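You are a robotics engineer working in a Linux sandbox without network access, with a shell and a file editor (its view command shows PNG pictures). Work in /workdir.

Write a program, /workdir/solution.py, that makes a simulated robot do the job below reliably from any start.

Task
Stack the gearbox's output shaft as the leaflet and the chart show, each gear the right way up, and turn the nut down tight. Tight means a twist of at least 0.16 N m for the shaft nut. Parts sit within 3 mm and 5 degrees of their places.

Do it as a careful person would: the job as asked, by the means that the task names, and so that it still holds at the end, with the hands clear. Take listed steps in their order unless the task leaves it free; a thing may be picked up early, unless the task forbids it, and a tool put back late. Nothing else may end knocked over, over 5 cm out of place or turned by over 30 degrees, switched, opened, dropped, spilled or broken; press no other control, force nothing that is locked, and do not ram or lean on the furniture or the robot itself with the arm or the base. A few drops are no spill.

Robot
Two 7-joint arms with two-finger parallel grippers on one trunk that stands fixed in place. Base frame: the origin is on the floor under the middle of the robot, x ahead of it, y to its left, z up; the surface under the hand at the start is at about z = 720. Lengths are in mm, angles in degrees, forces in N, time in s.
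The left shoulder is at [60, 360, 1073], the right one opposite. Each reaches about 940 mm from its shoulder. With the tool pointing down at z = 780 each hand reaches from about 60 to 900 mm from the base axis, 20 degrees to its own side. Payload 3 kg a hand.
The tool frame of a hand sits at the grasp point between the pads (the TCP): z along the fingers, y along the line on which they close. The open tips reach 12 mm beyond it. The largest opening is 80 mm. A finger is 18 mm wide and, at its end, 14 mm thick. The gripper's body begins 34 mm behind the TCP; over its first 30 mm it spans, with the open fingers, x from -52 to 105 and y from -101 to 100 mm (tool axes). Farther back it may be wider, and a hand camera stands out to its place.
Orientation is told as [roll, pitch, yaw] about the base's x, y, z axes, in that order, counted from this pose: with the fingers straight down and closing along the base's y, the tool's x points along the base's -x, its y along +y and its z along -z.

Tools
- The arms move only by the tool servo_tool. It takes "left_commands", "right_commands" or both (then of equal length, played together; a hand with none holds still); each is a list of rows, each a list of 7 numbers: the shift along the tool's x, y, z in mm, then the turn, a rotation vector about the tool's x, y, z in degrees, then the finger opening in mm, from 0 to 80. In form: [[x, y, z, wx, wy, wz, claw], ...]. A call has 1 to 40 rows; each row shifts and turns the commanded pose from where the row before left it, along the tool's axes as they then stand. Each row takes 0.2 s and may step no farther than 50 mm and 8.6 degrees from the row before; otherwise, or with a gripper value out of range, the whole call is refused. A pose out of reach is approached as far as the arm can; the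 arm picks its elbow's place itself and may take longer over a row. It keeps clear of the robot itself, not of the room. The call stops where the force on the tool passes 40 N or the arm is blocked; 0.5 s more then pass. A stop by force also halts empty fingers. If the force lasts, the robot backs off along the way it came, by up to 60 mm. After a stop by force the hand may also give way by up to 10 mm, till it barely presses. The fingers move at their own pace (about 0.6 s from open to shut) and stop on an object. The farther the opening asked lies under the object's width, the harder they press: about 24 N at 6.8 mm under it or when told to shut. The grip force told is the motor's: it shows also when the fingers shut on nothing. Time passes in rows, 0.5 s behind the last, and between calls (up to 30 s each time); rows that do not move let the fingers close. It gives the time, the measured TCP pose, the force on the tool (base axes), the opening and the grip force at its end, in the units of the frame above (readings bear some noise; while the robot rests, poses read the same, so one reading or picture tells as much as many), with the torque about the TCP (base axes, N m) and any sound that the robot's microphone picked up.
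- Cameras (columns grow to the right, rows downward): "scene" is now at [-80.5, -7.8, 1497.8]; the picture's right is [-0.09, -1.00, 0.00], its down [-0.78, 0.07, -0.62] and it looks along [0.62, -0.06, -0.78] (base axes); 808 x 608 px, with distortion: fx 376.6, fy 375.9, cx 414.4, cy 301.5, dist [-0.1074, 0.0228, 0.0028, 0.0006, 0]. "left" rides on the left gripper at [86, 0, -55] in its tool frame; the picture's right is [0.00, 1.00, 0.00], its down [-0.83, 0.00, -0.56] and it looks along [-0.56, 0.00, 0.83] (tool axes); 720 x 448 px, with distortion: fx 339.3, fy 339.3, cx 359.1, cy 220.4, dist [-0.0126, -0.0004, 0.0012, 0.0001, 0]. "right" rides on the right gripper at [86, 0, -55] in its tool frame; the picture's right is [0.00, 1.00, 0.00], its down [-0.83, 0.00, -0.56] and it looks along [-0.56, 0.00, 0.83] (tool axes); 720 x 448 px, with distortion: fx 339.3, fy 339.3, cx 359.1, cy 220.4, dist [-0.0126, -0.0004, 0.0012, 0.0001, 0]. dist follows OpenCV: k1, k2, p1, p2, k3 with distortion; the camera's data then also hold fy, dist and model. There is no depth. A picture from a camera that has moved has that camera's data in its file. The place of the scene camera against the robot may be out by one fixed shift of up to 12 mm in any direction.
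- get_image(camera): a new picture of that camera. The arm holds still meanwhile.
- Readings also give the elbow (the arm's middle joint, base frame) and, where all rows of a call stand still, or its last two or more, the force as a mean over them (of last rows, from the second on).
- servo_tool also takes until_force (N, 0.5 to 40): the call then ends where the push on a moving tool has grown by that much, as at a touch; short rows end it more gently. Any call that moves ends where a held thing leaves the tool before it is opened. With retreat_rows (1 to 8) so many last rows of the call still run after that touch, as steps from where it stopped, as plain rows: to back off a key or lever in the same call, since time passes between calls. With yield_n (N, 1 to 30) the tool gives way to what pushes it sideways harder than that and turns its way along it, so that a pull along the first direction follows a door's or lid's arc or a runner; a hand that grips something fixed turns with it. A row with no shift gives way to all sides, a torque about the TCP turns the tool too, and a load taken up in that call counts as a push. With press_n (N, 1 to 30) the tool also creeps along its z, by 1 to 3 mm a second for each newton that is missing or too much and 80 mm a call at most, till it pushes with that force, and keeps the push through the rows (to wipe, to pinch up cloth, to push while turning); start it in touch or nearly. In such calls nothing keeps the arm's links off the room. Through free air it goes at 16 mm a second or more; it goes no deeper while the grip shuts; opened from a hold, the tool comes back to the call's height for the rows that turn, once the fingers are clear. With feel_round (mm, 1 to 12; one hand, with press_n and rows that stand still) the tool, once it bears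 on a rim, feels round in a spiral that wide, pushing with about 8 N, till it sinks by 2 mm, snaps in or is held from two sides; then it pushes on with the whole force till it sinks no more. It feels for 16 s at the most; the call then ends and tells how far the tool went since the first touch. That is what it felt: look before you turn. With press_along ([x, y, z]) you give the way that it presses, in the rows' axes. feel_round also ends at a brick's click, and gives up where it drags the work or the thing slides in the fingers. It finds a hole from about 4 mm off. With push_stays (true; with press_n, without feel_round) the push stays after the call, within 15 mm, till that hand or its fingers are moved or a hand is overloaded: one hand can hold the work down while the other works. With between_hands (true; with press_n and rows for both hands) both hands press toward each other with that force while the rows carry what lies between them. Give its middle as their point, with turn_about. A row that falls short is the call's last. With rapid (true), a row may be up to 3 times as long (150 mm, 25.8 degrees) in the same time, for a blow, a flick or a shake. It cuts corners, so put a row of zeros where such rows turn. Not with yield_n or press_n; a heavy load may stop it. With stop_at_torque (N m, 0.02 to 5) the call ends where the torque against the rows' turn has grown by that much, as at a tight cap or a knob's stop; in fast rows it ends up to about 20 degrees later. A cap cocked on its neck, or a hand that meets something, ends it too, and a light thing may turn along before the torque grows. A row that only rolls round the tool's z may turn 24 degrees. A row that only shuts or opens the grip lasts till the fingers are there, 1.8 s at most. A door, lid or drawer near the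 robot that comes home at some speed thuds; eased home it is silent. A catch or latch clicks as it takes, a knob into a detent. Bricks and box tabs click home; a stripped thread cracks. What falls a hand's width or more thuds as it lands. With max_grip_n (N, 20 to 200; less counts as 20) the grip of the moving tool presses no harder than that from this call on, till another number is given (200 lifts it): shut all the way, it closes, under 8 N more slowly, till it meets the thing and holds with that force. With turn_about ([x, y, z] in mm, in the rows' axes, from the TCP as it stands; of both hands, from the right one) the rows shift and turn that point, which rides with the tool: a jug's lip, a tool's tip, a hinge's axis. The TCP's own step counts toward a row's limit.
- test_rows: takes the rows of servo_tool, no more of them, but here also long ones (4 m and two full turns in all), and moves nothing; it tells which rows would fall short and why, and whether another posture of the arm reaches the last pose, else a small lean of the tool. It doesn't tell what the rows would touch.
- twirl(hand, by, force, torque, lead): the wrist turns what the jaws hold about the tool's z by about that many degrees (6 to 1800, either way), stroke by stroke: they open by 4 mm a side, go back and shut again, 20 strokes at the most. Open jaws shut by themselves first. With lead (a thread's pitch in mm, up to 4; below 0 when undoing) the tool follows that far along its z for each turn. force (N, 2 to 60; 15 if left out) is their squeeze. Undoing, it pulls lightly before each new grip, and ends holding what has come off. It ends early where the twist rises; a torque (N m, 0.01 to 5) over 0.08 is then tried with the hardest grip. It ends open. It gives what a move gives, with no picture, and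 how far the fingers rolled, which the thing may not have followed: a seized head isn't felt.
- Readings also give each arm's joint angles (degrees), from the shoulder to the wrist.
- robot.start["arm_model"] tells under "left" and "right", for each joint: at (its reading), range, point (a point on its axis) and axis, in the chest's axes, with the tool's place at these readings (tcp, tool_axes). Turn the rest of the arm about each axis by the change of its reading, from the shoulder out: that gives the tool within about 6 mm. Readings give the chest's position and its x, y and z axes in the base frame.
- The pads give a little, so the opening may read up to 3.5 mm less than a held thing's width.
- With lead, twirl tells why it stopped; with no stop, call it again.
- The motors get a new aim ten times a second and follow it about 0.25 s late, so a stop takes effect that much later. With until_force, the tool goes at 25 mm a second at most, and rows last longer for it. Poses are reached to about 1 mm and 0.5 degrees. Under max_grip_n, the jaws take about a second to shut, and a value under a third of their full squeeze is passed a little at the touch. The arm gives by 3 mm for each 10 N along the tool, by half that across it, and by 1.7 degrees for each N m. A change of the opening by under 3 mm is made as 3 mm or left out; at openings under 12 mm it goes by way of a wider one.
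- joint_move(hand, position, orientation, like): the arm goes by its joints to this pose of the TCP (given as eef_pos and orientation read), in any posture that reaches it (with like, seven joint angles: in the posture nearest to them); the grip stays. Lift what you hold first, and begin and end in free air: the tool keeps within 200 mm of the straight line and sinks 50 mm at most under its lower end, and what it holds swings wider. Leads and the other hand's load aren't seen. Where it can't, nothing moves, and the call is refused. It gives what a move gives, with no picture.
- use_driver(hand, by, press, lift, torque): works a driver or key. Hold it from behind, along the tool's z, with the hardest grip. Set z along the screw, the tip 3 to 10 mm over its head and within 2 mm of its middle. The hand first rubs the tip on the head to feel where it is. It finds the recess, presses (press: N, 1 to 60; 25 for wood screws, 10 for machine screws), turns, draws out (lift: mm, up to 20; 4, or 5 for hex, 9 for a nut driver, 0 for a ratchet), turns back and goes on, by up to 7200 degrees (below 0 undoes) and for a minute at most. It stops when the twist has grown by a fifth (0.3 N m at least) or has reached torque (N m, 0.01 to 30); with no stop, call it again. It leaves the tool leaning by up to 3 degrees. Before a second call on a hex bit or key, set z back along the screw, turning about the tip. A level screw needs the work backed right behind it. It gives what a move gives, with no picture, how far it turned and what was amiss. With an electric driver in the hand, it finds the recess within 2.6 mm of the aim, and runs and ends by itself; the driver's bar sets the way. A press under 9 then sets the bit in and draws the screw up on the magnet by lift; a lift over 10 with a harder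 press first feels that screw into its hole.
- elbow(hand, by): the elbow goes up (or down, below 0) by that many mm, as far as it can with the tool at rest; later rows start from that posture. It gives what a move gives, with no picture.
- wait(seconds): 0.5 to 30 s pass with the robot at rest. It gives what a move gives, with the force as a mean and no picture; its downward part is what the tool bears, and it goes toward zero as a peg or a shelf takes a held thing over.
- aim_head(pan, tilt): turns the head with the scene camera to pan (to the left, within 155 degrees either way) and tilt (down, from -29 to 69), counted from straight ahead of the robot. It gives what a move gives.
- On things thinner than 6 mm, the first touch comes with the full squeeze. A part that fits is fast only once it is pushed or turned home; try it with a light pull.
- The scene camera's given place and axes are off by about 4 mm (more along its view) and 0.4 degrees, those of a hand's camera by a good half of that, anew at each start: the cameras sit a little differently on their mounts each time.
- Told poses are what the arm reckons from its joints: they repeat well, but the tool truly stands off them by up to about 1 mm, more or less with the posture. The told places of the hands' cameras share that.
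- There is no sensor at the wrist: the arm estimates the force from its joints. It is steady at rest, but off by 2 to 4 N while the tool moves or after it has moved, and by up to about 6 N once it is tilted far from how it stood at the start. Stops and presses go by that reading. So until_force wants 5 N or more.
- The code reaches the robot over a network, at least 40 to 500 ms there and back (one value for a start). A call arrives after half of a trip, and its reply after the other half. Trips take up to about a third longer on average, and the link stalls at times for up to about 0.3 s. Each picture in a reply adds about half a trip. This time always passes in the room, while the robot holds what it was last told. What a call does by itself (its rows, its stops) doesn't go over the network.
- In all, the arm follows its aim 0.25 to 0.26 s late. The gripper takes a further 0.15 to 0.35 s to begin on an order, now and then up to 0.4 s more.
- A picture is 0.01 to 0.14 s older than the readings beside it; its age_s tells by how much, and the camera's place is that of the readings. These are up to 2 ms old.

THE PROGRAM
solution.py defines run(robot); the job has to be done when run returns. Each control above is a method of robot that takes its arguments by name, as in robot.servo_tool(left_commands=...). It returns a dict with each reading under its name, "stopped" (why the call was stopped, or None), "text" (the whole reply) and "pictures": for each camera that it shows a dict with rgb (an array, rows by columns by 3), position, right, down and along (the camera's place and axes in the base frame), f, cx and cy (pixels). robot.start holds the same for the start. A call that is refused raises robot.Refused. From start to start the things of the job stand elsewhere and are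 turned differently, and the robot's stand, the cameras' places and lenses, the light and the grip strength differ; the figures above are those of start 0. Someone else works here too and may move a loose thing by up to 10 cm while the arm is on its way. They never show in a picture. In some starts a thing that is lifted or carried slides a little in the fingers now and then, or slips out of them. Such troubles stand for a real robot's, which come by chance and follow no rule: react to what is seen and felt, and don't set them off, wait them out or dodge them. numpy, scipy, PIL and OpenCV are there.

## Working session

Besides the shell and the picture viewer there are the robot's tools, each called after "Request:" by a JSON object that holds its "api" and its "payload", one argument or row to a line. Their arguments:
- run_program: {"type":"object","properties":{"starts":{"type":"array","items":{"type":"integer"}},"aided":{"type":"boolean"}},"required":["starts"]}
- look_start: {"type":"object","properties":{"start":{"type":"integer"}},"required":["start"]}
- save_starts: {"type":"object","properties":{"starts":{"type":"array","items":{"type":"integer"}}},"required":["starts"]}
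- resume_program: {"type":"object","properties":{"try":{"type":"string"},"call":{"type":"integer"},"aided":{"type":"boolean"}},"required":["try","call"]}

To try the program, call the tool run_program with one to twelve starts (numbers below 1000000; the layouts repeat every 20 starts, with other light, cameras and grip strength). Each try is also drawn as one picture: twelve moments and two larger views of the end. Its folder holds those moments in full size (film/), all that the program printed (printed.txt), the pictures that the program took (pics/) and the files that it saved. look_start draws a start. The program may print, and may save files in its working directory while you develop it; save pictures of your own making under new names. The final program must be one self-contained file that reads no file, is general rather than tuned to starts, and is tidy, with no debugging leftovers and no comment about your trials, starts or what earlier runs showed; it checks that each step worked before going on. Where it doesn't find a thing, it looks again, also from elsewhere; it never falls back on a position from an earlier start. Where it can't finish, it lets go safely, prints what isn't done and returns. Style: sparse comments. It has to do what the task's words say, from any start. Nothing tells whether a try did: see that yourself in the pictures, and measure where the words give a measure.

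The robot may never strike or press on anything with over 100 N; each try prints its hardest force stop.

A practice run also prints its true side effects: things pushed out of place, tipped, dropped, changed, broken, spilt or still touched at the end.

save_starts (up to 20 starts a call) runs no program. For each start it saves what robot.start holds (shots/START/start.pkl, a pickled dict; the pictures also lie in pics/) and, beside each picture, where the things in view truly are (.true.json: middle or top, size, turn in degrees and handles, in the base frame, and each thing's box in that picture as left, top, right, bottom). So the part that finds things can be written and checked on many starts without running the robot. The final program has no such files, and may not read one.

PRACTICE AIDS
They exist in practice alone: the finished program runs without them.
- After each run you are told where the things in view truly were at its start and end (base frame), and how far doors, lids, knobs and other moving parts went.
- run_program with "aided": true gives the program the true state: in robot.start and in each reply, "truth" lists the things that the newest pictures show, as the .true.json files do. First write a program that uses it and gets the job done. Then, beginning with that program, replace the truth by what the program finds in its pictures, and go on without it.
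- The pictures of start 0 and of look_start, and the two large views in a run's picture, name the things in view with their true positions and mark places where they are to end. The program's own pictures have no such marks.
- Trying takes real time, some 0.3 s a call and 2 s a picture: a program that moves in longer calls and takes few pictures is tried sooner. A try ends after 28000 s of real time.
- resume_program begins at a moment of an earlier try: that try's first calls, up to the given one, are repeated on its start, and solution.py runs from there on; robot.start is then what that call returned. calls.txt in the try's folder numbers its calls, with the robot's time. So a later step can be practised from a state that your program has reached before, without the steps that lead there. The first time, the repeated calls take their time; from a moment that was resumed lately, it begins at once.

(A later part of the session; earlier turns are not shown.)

```bash
cd /workdir && ls -la src dev && cat src/a_core.py src/c_parts.py
```

```text
dev:
total 124
drwxr-xr-x 2 agent agent 4096 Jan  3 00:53 .
drwxr-xr-x 9 agent agent 4096 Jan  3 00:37 ..
-rw-r--r-- 1 agent agent 2448 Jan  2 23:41 ba.py
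-rw-r--r-- 1 agent agent  830 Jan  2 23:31 cam.py
-rw-r--r-- 1 agent agent 1182 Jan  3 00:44 d2.py
-rw-r--r-- 1 agent agent 4559 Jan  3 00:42 dims.py
-rw-r--r-- 1 agent agent 1261 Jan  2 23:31 e1.py
-rw-r--r-- 1 agent agent 1319 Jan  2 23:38 e2.py
-rw-r--r-- 1 agent agent 2682 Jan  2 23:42 e3.py
-rw-r--r-- 1 agent agent 1059 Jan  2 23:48 e4.py
-rw-r--r-- 1 agent agent 1059 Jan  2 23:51 e5.py
-rw-r--r-- 1 agent agent 3276 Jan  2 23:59 e6.py
-rw-r--r-- 1 agent agent 3348 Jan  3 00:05 e7.py
-rw-r--r-- 1 agent agent 2138 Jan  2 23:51 kin0.py
-rw-r--r-- 1 agent agent 2434 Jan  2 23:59 lib0.py
-rw-r--r-- 1 agent agent 1847 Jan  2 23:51 lib1.py
-rwxr-xr-x 1 agent agent  857 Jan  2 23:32 m.py
-rw-r--r-- 1 agent agent 1768 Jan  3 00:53 pl.py
-rw-r--r-- 1 agent agent 2344 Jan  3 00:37 s1.py
-rw-r--r-- 1 agent agent 1869 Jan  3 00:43 sh1.py
-rw-r--r-- 1 agent agent  448 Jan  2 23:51 shafts.npy
-rw-r--r-- 1 agent agent 1247 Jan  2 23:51 t1.py
-rw-r--r-- 1 agent agent  908 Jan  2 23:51 t2.py
-rw-r--r-- 1 agent agent  162 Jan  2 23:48 topng.py
-rw-r--r-- 1 agent agent  558 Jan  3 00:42 v1.py
-rw-r--r-- 1 agent agent  974 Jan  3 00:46 v2.py
-rw-r--r-- 1 agent agent  857 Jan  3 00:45 v3.py
-rw-r--r-- 1 agent agent  796 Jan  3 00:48 v4.py
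-rw-r--r-- 1 agent agent 1437 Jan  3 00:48 v5.py
-rw-r--r-- 1 agent agent 2906 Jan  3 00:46 vt.py

src:
total 56
drwxr-xr-x 2 agent agent  4096 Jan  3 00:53 .
drwxr-xr-x 9 agent agent  4096 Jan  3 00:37 ..
-rw-r--r-- 1 agent agent  4048 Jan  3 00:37 a_core.py
-rw-r--r-- 1 agent agent  8372 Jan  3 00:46 b_vision.py
-rw-r--r-- 1 agent agent  3034 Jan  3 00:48 c_parts.py
-rw-r--r-- 1 agent agent  6500 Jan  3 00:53 d_find.py
-rw-r--r-- 1 agent agent  7762 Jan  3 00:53 e_arm.py
-rw-r--r-- 1 agent agent 12108 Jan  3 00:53 f_job.py
"""Stacks the gearbox's output shaft and tightens its nut. Units: mm, degrees, N."""
from collections import namedtuple

import cv2
import numpy as np
from scipy.ndimage import gaussian_filter1d, maximum_filter, maximum_filter1d
from scipy.optimize import least_squares, linear_sum_assignment
from scipy.spatial.transform import Rotation as Rot

HANDS = ('left', 'right')
SIDE = {'left': 1, 'right': -1}
DOWN = np.diag([-1., 1., -1.])
UP = np.array([0., 0., 1.])
TABLE = 720.


class Trouble(Exception):
    """A step did not work out."""


def attitude(yaw=0., pitch=0., roll=0.):
    return Rot.from_euler('xyz', [roll, pitch, yaw], degrees=True).as_matrix() @ DOWN


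def turn(vector):
    return Rot.from_rotvec(np.radians(vector)).as_matrix()


def unit(v):
    return v / np.maximum(np.linalg.norm(v, axis=-1, keepdims=True), 1e-9)


def at(xy, z):
    return np.array([xy[0], xy[1], z], float)


def gap(a, b):
    return float(np.hypot(a[0] - b[0], a[1] - b[1]))


def angle(a, b):
    return float(np.degrees(np.arccos(np.clip(unit(a) @ unit(b), -1, 1))))


class Kinematics:
    """Forward and inverse kinematics of one arm, for many postures at once."""

    def __init__(self, model, chest):
        self.zero = np.array(model['at'], float)
        self.limits = np.array(model['range'], float)
        self.points = np.array(model['point']) + chest
        self.axes = unit(np.array(model['axis'], float))
        self.tcp = np.array(model['tcp']) + chest
        self.tool = Rot.from_matrix(np.array(model['tool_axes']).T).as_matrix()
        self.cross = np.array([np.cross(np.eye(3), a) for a in self.axes])

    def forward(self, q):
        a = np.radians(np.atleast_2d(q) - self.zero)[:, :, None, None]
        R, t = np.tile(np.eye(3), (len(a), 1, 1)), np.zeros((len(a), 3))
        points, axes = [], []
        for i, K in enumerate(self.cross):
            points.append(R @ self.points[i] + t)
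            axes.append(R @ self.axes[i])
            R = R @ (np.eye(3) + np.sin(a[:, i]) * K + (1 - np.cos(a[:, i])) * (K @ K))
            t = points[-1] - R @ self.points[i]
        return R @ self.tcp + t, R @ self.tool, np.stack(points, 1), np.stack(axes, 1)

    def inverse(self, p, R, seeds, rounds=50):
        """Gives the postures, whether each reaches, and how far each is from a singular one."""
        q = np.atleast_2d(seeds).astype(float)
        for _ in range(rounds):
            t, Q, points, axes = self.forward(q)
            error = np.c_[(p - t) / 300, Rot.from_matrix(R @ Q.transpose(0, 2, 1)).as_rotvec()]
            Jt = np.concatenate([np.cross(axes, t[:, None] - points) / 300, axes], 2)
            J = Jt.transpose(0, 2, 1)
            step = (Jt @ np.linalg.solve(J @ Jt + 1e-3 * np.eye(6), error[..., None]))[..., 0]
            step /= np.maximum(1, abs(step).max(1, keepdims=True) / 0.35)
            q = np.clip(q + np.degrees(step), self.limits[:, 0] + 4, self.limits[:, 1] - 4)
        return q, np.linalg.norm(error, axis=1) < 2e-3, np.linalg.svd(J, compute_uv=False)[:, -1]

    def balls(self, q):
        """Spheres that cover the wrist, the forearm and the elbow."""
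        t, R, points, axes = self.forward(q)
        wrist, z = points[:, 5], R[:, :, 2]
        out = unit(np.cross(z, np.cross(t - wrist, z)))
        side = np.cross(out, z)
        back = axes[:, 4] * np.sign(((points[:, 3] - wrist) * axes[:, 4]).sum(1))[:, None]
        centres = [wrist, wrist + 80 * side, wrist + 85 * side + 80 * back, wrist + 60 * side + 160 * back,
                   wrist + 220 * back, wrist + 300 * back, points[:, 3],
                   wrist + 85 * out - 35 * z, wrist + 85 * out + 15 * z]
        return np.stack(centres, 1), np.array([60., 56, 42, 52, 62, 62, 85, 54, 52])

    def upright(self, hand, p, yaw=0.):
        """A guess at the elbow-up posture over p."""
        bearing = np.degrees(np.arctan2(p[1] - self.points[0, 1], p[0] - self.points[0, 0]))
        roll = (bearing - yaw + 225) % 360 - 225
        return np.array([-SIDE[hand] * bearing, 15, 0, 110, 0, 55, roll])


def wall(r, height, chamfer=0.5):
    """A cylinder's side with chamfered ends."""
    return [(r - chamfer, 0), (r, abs(chamfer)), (r, height - abs(chamfer)), (r - chamfer, height)]


def bore(r, height, chamfer=1.):
    return wall(r + 0.3, height, -chamfer)


def gear(steps, boss, hole, height, marks=()):
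    outer = [*steps, (boss, steps[-1][1]), (boss, height - 0.5), (boss - 0.5, height)]
    return Shape(outer, bore(hole, height, 0.85), marks, rough=[r for r, _ in steps if r > boss])


# Log red/green and blue/green ratios, counted from the table's.
TINTS = {'table': (0, 0), 'board': (0.13, -0.17), 'steel': (-0.06, 0.2), 'brass': (0.17, -0.45),
         'copper': (0.34, -0.34), 'red': (0.5, 0.13), 'blue': (-0.28, 0.46)}

# width: between the pads; grip: TCP height over the part's foot; rest: height of its foot over the table
Part = namedtuple('Part', 'shape width grip rest metal seal', defaults=(0, 'steel', None))
PARTS = {
    'large bearing': Part(Shape(wall(31, 16), bore(15, 16), [(19.55, 16), (26.9, 16)]), 62, 15, seal='red'),
    'thrust washer': Part(Shape(wall(26, 4), bore(15, 4, 0.8)), 52, 7, 13),
    'needle bearing': Part(Shape(wall(18, 29), bore(15, 29)), 36, 26, metal='brass'),
    'first gear': Part(gear([(40, 0), (40, 18), (30, 18), (30, 21.7)], 25, 18, 29, [(18.3, 21.1)]), 50, 34),
    'brass ring': Part(Shape(wall(29.5, 7.2), bore(25, 7.2, 1.1)), 59, 7.5, 13.4, 'brass'),
    'hub': Part(Shape([(27.8, 0.4), (27.5, 16)], bore(15, 16)), 56, 15),
    'sleeve': Part(Shape([(35, 0), (35, 6), (33, 6), (33, 14), (35, 14), (35, 20)],
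                         [(29.3, 2), (28.3, 3), (28.3, 17), (29.3, 18), (31.5, 18), (31.5, 20)]), 70, 15),
    'second gear': Part(gear([(25, 0), (25, 8), (30, 8), (30, 11), (36, 11), (36, 22.2)], 25, 18, 29), 50, 35),
    'third gear': Part(gear([(32, 0), (32, 13)], 22, 13, 21), 44, 26.5),
    'spacer': Part(Shape(wall(18, 12), bore(13, 12)), 36, 14.5),
    'fourth gear': Part(gear([(27, 0), (27, 12)], 20, 13, 20), 40, 25.5),
    'small bearing': Part(Shape(wall(25, 14), bore(11, 14), [(15.6, 14), (20.9, 14)]), 50, 14.5, seal='blue'),
    'nut washer': Part(Shape(wall(18, 3), bore(9.1, 3, 0.7)), 36, 8, 13),
    'nut': Part(Shape([(16.6, 0), (14, 2.5), (14, 13)], [(9.1, 0), (9.1, 1.9), (9.1, 13)],
                      [(10.1, 13), (12.9, 13)], rough=[14]), 27, 17, metal='brass'),
}
SHAFT = Shape([(15, 0), (15, 95), (13, 97.1), (13, 148.9), (11, 151), (11, 163), (9, 164.9), (9, 183.4), (7.8, 185.4)],
              [(0, 0), (0, 185.4)])
SHOULDER = TABLE + 28
TIP = SHOULDER + SHAFT.height

# The leaflet's order, with each part's seat over the shaft's shoulder.
STACK = [('large bearing', 0), ('thrust washer', 16), ('needle bearing', 20), ('first gear', 20), ('brass ring', 41.5),
         ('hub', 49), ('sleeve', 46.5), ('brass ring', 65), ('needle bearing', 65), ('second gear', 65),
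         ('thrust washer', 94), ('third gear', 98), ('spacer', 119), ('fourth gear', 131), ('small bearing', 151),
         ('nut washer', 165), ('nut', 168)]
```

```bash
cd /workdir && cat src/e_arm.py src/f_job.py
```

```text
def box(*sides):
    """Points on the surface of a box, about 13 mm apart."""
    points = np.stack(np.meshgrid(*[np.linspace(a, b, int((b - a) / 13) + 2) for a, b in sides]), -1).reshape(-1, 3)
    return points[np.isclose(points[:, :, None], sides).any((1, 2))]


def fingers(opening):
    return np.array([(x, s * (opening / 2 + y), z) for s in (-1, 1) for x in (-9, 0, 9)
                     for y, z in ((0, 12), (7, 12), (15, 12), (0, -6), (18, -6), (27, -22))])


BODY = np.concatenate([box((-26, 26), (-102, 102), (-108, -34)), box((-52, -26), (-16, 16), (-85, -45)),
                       box((77, 111), (-24, 24), (-85, -50)), box((26, 77), (-14, 14), (-105, -70)),
                       box((-40, 40), (-40, 40), (-165, -110)), box((-70, -25), (25, 70), (-150, -108))])
SPHERE = unit(box((-32, 32), (-32, 32), (-32, 32)))
CRUISE = TIP + 87


class Relief:
    """The heights of all that stands on the table."""
    STEP, CORNER, MARGINS = 2., np.array([60., -850.]), ((3, 1.5), (8, 5), (18, 14))

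    def __init__(self, stands):
        self.grid = level_grid(self.CORNER + [520, 850], (520, 850), self.STEP, 0)[..., :2]
        beyond = self.grid[..., 0] - np.interp(self.grid[..., 1], *stands)
        self.height = (TABLE + np.clip(2.3 * beyond, 0, 275)).astype(np.float32)

    def add_disc(self, centre, radius, top):
        self.height[(np.linalg.norm(self.grid - centre[:2], axis=2) < radius) & (self.height < top)] = top

    def add_block(self, centre, half, top, yaw=0.):
        local = (self.grid - centre[:2]) @ turn([0, 0, yaw])[:2, :2]
        self.height[(abs(local) < half).all(2) & (self.height < top)] = top

    def room(self, points, sideways_only=False):
        """For each set of points, how many of the margins it keeps."""
        cell = np.rint((points[..., :2] - self.CORNER) / self.STEP).astype(int)
        i, j = np.moveaxis(np.clip(cell, 0, np.array(self.height.shape) - 1), -1, 0)
        kept = 0
        for beside, above in self.MARGINS:
            n = 2 * int(np.ceil(beside / self.STEP)) + 1
            grown = cv2.dilate(self.height, cv2.getStructuringElement(cv2.MORPH_ELLIPSE, (n, n)))
            kept = kept + (points[..., 2] > grown[i, j] + (0 if sideways_only else above)).all(-1)
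        return kept


Plan = namedtuple('Plan', 'cost arm p R q')


class Arm:
    def __init__(self, job, hand):
        self.job, self.robot, self.hand = job, job.robot, hand
        start = self.robot.start
        self.kin = Kinematics(start['arm_model'][hand], np.array(start['chest position']))
        self.aim = p, R = self.pose
        told = View(start['pictures'][hand])
        self.eye, self.lens_axes = R.T @ (told.eye - p), Rot.from_matrix(told.axes @ R).as_matrix()
        self.claw, self.parked = 80., False
        self.shaft = self.posture = None

    def read(self, name):
        return np.array(self.job.reply[f'{self.hand}_{name}'], float)

    @property
    def pose(self):
        return self.read('eef_pos'), attitude(*self.read('orientation')[::-1])

    def view(self):
        p, R = self.pose
        view = View(self.robot.get_image(camera=self.hand)['pictures'][self.hand], p + R @ self.eye, self.lens_axes @ R.T)
        half = self.read('opening') / 2
        pad = [(x, y, z) for x in (2 if self.claw == 0 else -10, 9.5) for y, z in ((0.5, 11.5), (15, 11.5), (18, -8), (0.5, -8))]
        shank = [(x, y, z) for x in (-11, 11) for y, z in ((4, -8), (16, 6), (48, -38), (6, -38))]
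        for corners in (pad, shank):
            for s in (-1, 1):
                outline = view.project(p + ((np.array(corners) + [0, half, 0]) * [1, s, 1]) @ R.T)
                cv2.fillConvexPoly(view.free, cv2.convexHull(np.rint(outline).astype(np.int32)), 0)
        grid = level_grid(self.job.centre, (190, 520), 8, TABLE)
        view.table = np.median(view.colours(grid)[view.sees(grid)], 0)
        return view

    def play(self, rows, **options):
        for i in range(0, len(rows), 40):
            self.job.reply = self.robot.servo_tool(**{f'{self.hand}_commands': rows[i:i + 40]}, **options)
            if self.job.reply['stopped']:
                self.aim = self.pose
                return self.job.reply['stopped']
        return None

    def line(self, p, R=None, step=45., **options):
        """A straight move. With a stop asked for in the options it tells whether it was stopped."""
        start, now = self.aim
        R = now if R is None else R
        spin = np.degrees(Rot.from_matrix(now.T @ R).as_rotvec())
        n = int(max(np.linalg.norm(p - start) / step, np.linalg.norm(spin) / 8)) + 1
        rows = [[*((now @ turn(spin * i / n)).T @ (p - start) / n).tolist(), *(spin / n).tolist(), float(self.claw)]
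                for i in range(n)]
        self.aim = p, R
        stop = self.play(rows, **options)
        if stop and not options:
            raise Trouble(stop)
        if not options and np.linalg.norm(self.pose[0] - p) > 6:
            self.aim = self.pose
            raise Trouble(f'the {self.hand} arm fell short')
        return bool(stop)

    def rise(self, z, **options):
        return self.line(at(self.aim[0], z), **options)

    def grip(self, opening):
        self.claw = float(min(opening, 80))
        self.play([[0, 0, 0, 0, 0, 0, self.claw]])

    def swing(self, p, R, like):
        """A move through free air into the posture next to like."""
        q = self.kin.inverse(p, R, like)[0][0]
        self.parked = False
        self.job.reply = self.robot.joint_move(hand=self.hand, position=p.tolist(), like=q.tolist(),
                                               orientation=Rot.from_matrix(R @ DOWN).as_euler('xyz', degrees=True).tolist())
        self.aim = p, R
        if self.job.reply['stopped'] or np.linalg.norm(self.pose[0] - p) > 6:
            self.aim = self.pose
            raise Trouble(self.job.reply['stopped'] or f'the {self.hand} arm fell short')

    def park(self):
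        if not self.parked:
            p = np.array([400., SIDE[self.hand] * 500, CRUISE + 40])
            self.swing(p, DOWN, self.kin.upright(self.hand, p))
            self.parked = True

    def settle(self, point, target):
        """The joints come to rest in small steps: tries poses close by till this point of the tool is on target."""
        (p, R), misses = self.aim, []
        for i in range(16):
            now, Q = self.pose
            misses.append(now - self.aim[0])
            if gap(now + Q @ point, target) < 0.22 + 0.02 * i:
                break
            Q = turn([0, 0, self.job.rng.uniform(-2, 2)]) @ R
            self.line(at(target - Q @ point - np.sum(misses, 0) / (len(misses) + 0.5), p[2] + self.job.rng.uniform(0, 2)), Q)

    def plan(self, relief, p, R, cost, opening, seeds):
        """The cheapest of these tool poses that the arm reaches and that leaves room all round."""
        q, reached, agility = self.kin.inverse(p, R, seeds)
        p, R, cost, q, agility = (a[reached] for a in (p, R, cost, q, agility))
        if not len(q):
            return Plan(np.inf, self, None, None, None)
        centres, radii = self.kin.balls(q)
        limb = (centres[:, :, None] + radii[:, None, None] * SPHERE).reshape(len(q), -1, 3)
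        tips, body = (p[:, None] + local @ R.transpose(0, 2, 1) for local in (fingers(opening), BODY))
        spare = np.minimum(q - self.kin.limits[:, 0], self.kin.limits[:, 1] - q).min(1)
        cost = (cost + np.array([np.inf, 1.5, 0.3, 0])[relief.room(tips, True)]
                + np.array([np.inf, 5, 1, 0])[relief.room(body)] + np.array([np.inf, 9, 2, 0])[relief.room(limb)]
                + 0.2 * np.maximum(20 - spare, 0) + 40 * np.maximum(0.2 - agility, 0))
        best = cost.argmin()
        return Plan(cost[best], self, p[best], R[best], q[best])


class Job:
    def __init__(self, robot):
        self.robot, self.reply = robot, robot.start
        self.rng = np.random.default_rng(0)
        self.arms = [Arm(self, hand) for hand in HANDS]
        self.centre = self.stands = None
        self.loose = []
        self.done = 0

    def give_way(self, arm):
        for other in self.arms:
            if other is not arm:
                other.park()

    # Finding things

    def find_shaft(self):
        self.centre = find_plate(View(self.robot.start['pictures']['scene']))
        for pan, tilt in ((0, 50), (20, 45), (-20, 45)):
            if self.centre is not None:
                return
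            self.give_way(None)
            self.reply = self.robot.aim_head(pan=pan, tilt=tilt)
            self.centre = find_plate(View(self.robot.get_image(camera='scene')['pictures']['scene']))
        if self.centre is None:
            raise Trouble('the shaft was not found')

    def calibrate(self, arm):
        """Views of the bare shaft give the camera's place on the hand, and the shaft's place for this arm."""
        self.give_way(arm)
        arm.swing(at(self.centre, CRUISE), DOWN, arm.kin.upright(arm.hand, self.centre))
        arm.posture = arm.read('joint angles')
        view = arm.view()
        found = max((fit(view, SHAFT, at(self.centre + [x, y], SHOULDER), [9, 9, 3, 0.5, 0.5])
                     for x in (-16, 0, 16) for y in (-16, 0, 16)), key=lambda f: f.score)
        top, shots = found.foot + SHAFT.height * found.R[:, 2], []
        for yaw, z in ((0, 25), (50, 25), (-50, 25), (0, 10), (0, -8)):
            if found.score < 0.2:
                raise Trouble('the shaft was not seen clearly')
            arm.line(at(top, TIP + z), attitude(yaw))
            p, R = arm.pose
            found = fit(arm.view(), SHAFT, top - SHAFT.height * UP, [4, 4, 4, 0.8, 0.8], passes=3)
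            shots.append((p, R, R.T @ (found.foot + 140 * found.R[:, 2] - p) - arm.eye, R.T @ found.R[:, 2]))
        p, R, ray, lean = map(np.array, zip(*shots))
        level = Rot.from_rotvec(np.cross(lean, R[:, 2]).mean(0)).as_matrix()
        marks = p + np.einsum('nij,nj->ni', R, arm.eye + ray @ level.T)
        rise = SHOULDER + 140 - marks[:, 2].mean()
        terms = np.concatenate([np.c_[-Q[:2, :2], np.eye(2)] for Q in R])
        shift = np.r_[np.linalg.lstsq(terms, marks[:, :2].ravel(), rcond=None)[0][:2], -rise]
        arm.eye, arm.lens_axes = arm.eye + shift, arm.lens_axes @ level.T
        marks += R @ shift
        arm.shaft = marks[[0, 3, 4]].mean(0) - 140 * UP
        log('cal', arm.hand, shift, np.degrees(Rot.from_matrix(level).as_rotvec()), arm.shaft, (marks - arm.shaft - 140 * UP).round(2).tolist(), found.score)
        self.centre = arm.shaft[:2]
        arm.rise(CRUISE)

    def overlook(self, arm, y):
        eye = np.array([max(self.centre[0] - 150, 340), y, TABLE + 380])
        slant = np.degrees(np.arctan2(self.centre[0] + np.array([-230, 230]) - eye[0], 380)).mean()
        R = attitude(0, 32 - slant)
        p = eye - R @ arm.eye
        self.give_way(arm)
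        if arm.claw < 80:
            arm.grip(80)
        arm.swing(p, R, arm.kin.upright(arm.hand, p))
        return arm.view()

    def sweep(self, arm, shift=0):
        return [self.overlook(arm, self.centre[1] + SIDE[arm.hand] * (y + shift)) for y in (110, 270, 430)]

    def take_stock(self, views, first):
        """Matches the parts from this step on to what lies on the table."""
        self.stands = self.stands or stand_foot(views, self.centre)
        spots = [s for s in round_spots(views, self.centre, (260, 680), 34)
                 if s[0] < np.interp(s[1], *self.stands) and (abs(s - self.centre) > [40, 55]).any()]
        names = [name for name, _ in STACK[first:]]
        rated = [rate_spot(views, s) for s in spots[:len(names) + 6]]
        merits = np.array([[r[name][0] for r in rated] for name in names]).reshape(len(names), -1)
        self.loose = []
        for i, j in zip(*linear_sum_assignment(-merits)):
            if merits[i, j] > 2:
                place = rated[j][names[i]][1]
                self.loose.append(describe(best_views(views, place)[0], names[i], place))
        log('stock', len(self.loose), len(names), merits.max(1))

    def relief(self, without=None):
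        relief = Relief(self.stands)
        relief.add_block(self.centre, (52, 67), TABLE + 14)
        relief.add_block(self.centre, (28, 50), SHOULDER)
        for r, z in SHAFT.outer:
            relief.add_disc(self.centre, r + 1, SHOULDER + z)
        for name, seat in STACK[:self.done]:
            relief.add_disc(self.centre, PARTS[name].shape.radius + 2, SHOULDER + seat + PARTS[name].shape.height)
        for thing in self.loose:
            shape = PARTS[thing.name].shape
            if thing is not without:
                relief.add_disc(thing.place, shape.radius + 2, TABLE + thing.rest + shape.height)
                if thing.rest and not (without and without.rest):
                    relief.add_block(thing.place, (28, 50), TABLE + thing.rest, thing.yaw)
        return relief

    # Picking up

    def plan_pick(self, thing):
        part, relief, plans = PARTS[thing.name], self.relief(thing), []
        if thing.name == 'nut':
            yaws = [(thing.yaw + y, 0) for y in range(0, 360, 60)]
        elif thing.rest:
            yaws = [(thing.yaw + y + off, abs(off) / 15) for y in (0, 180) for off in (-24, -12, 0, 12, 24)
                    if abs(off) < part.width / 2]
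        else:
            yaws = [(y, 0) for y in range(0, 360, 15)]
        for arm in self.arms:
            across = -SIDE[arm.hand] * thing.place[1]
            options = []
            for yaw, cost in yaws:
                yaw = (yaw + 180) % 360 - 180
                for pitch in (0, -15, 15):
                    for elbow in (0, -30, 30):
                        options.append((grasp_point(thing) + abs(pitch) / 8 * UP, attitude(yaw, pitch),
                                        cost + abs(yaw) / 120 + abs(pitch) / 2 + abs(elbow) / 40 + across / 400,
                                        arm.kin.upright(arm.hand, thing.place, yaw) + [-elbow, 0, elbow, 0, 0, 0, 0]))
            p, R, cost, seeds = map(np.array, zip(*options))
            if across < 220:
                plans.append(arm.plan(relief, p, R, cost, min(80, part.width + 14), seeds))
        return min(plans, key=lambda plan: plan.cost)

    def pick(self, name):
        things = sorted((t for t in self.loose if t.name == name), key=lambda t: gap(t.place, self.centre))
        if not things:
            raise Trouble(f'no {name} was found')
        part = PARTS[name]
        for thing in things:
            cost, arm, p, R, q = self.plan_pick(thing)
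            if cost < np.inf:
                break
        else:
            raise Trouble(f'the {name} is out of reach')
        log('plan', name, thing.place - self.centre, arm.hand, cost, Rot.from_matrix(R @ DOWN).as_euler('xyz', degrees=True), q.round())
        self.give_way(arm)
        arm.swing(at(p, CRUISE), R, q)
        arm.claw = min(80, part.width + 14)
        arm.rise(TABLE + 90)
        view = arm.view()
        rated = rate_spot([view], thing.place)
        log('look', [(n, round(rated[n][0], 1)) for n in sorted(rated, key=lambda n: -rated[n][0])[:2]], rated[name][1] - thing.place)
        if rated[name][0] < max(2, 0.9 * max(merit for merit, _ in rated.values())):
            raise Trouble(f'the {name} is not where it was')
        self.loose = [t for t in self.loose if t is not thing]
        seen = describe(view, name, rated[name][1])
        if name == 'nut':
            R = turn([0, 0, (seen.yaw - thing.yaw + 30) % 60 - 30]) @ R
        p = p + grasp_point(seen) - grasp_point(thing)
        if arm.plan(self.relief(seen), p[None], R[None], np.zeros(1), arm.claw, arm.read('joint angles')).cost == np.inf:
            raise Trouble(f'there is no room round the {name}')
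        arm.line(at(p, TABLE + seen.rest + part.shape.height + 18), R, step=25)
        if arm.line(p, step=5, until_force=10):
            raise Trouble(f'the fingers met something beside the {name}')
        arm.grip(0)
        log('grip', arm.read('opening'), arm.read('grasp_force'), arm.read('force'))
        self.check_hold(arm, name)
        arm.rise(p[2] + 30, step=15)
        arm.rise(CRUISE)
        return arm, R.T @ (at(seen.place, TABLE + seen.rest) - p), R.T

    def check_hold(self, arm, name):
        if not -4 < arm.read('opening') - PARTS[name].width < 2:
            raise Trouble(f'the {name} is not in the fingers')

    # Putting on

    def hidden(self, view, shaft):
        """A test for the points that the shaft and the top of the stack hide."""
        solids = [(SHAFT, 0)] + [(PARTS[name].shape, seat) for name, seat in STACK[:self.done][-3:]]
        return lambda points: np.any([shape.hides(points - shaft - (z - 0.7) * UP, view.eye - shaft - (z - 0.7) * UP)
                                      for shape, z in solids], 0)

    def measure_hold(self, arm, name, foot, lean, span):
        """The held part's foot and axes in the tool's frame."""
        self.check_hold(arm, name)
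        view, (p, R) = arm.view(), arm.pose
        found = fit(view, PARTS[name].shape, p + R @ foot, span, R @ lean, self.hidden(view, arm.shaft), passes=3)
        log('hold', R.T @ (found.foot - p) - foot, (R.T @ found.R)[:2, 2] * 57.3, found.score)
        return R.T @ (found.foot - p), R.T @ found.R

    def thread(self, arm, name, seat, foot, lean):
        """Lowers the held part over the shaft as far as the hand can go."""
        def pose(z):
            R = Rot.from_rotvec(np.cross(DOWN @ lean[:, 2], UP)).as_matrix() @ DOWN if angle(lean[:, 2], -UP) > 1 else DOWN
            p = at(arm.shaft, z) - R @ foot
            return at(p, max(p[2], TIP - 30.5, SHOULDER + seat + 13.5)), R

        arm.swing(at(arm.shaft, CRUISE), DOWN, arm.posture)
        arm.line(*pose(TIP + 12))
        foot, lean = self.measure_hold(arm, name, foot, lean, [5, 2, 6, 2, 6])
        if PARTS[name].shape.bore < 12:
            arm.line(*pose(TIP + 2))
            arm.settle(foot, arm.shaft)
        if name == 'nut':
            return arm.line(*pose(TIP - 8), step=1.5, until_force=6)
        if name == 'small bearing':
            return arm.line(*pose(SHOULDER + seat + 6), step=3, until_force=12)
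        arm.line(*pose(TIP - 6), step=10) if PARTS[name].shape.bore > 12 else None
        if arm.line(*pose(SHOULDER + seat + 1.5), step=5, until_force=10):
            log('touch', arm.pose[0], arm.read('force'))
        elif PARTS[name].shape.bore > 15:
            foot, lean = self.measure_hold(arm, name, foot, lean, [3, 1, 4, 1, 4])
            arm.settle(foot, arm.shaft)
        log('release', arm.pose[0] + arm.pose[1] @ foot - arm.shaft, arm.read('force'))

    def locate(self, view, shaft, name, seat):
        """Where on the shaft the part is."""
        shape, hidden = PARTS[name].shape, self.hidden(view, shaft)
        play = min(shape.bore - 10, 7) if shape.bore > 16 else 2
        fits = [fit(view, shape, shaft + z * UP, [play, play, 7, 6, 6], hidden=hidden)
                for z in np.arange(seat + 4, min(seat + 150, 182), 12)]
        fits.append(fit(view, shape, shaft + seat * UP, [1, 1, 2, 1, 1], hidden=hidden))
        log('scan', np.array([f.score for f in fits]))
        return max(fits, key=lambda f: f.score)

    def come_sideways(self, z, opening):
        """Brings a hand to the shaft from the side where it has most room down to height z."""
        self.done, done = 0, self.done
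        relief, plans = self.relief(), []
        self.done = done
        for arm in self.arms:
            R = np.repeat([attitude(yaw, 75) for yaw in range(0, 360, 10)], 10, 0)
            p = at(self.centre, z) - 6 * unit(R[:, :, 2] * [1, 1, 0])
            seeds = arm.posture + self.rng.uniform(-1, 1, (len(R), 7)) * [40, 20, 40, 20, 150, 50, 130] + [0, 25, 0, 0, 0, 20, -45]
            plans.append(arm.plan(relief, p, R, np.zeros(len(R)), opening, seeds))
        return min(plans, key=lambda plan: plan.cost)
```

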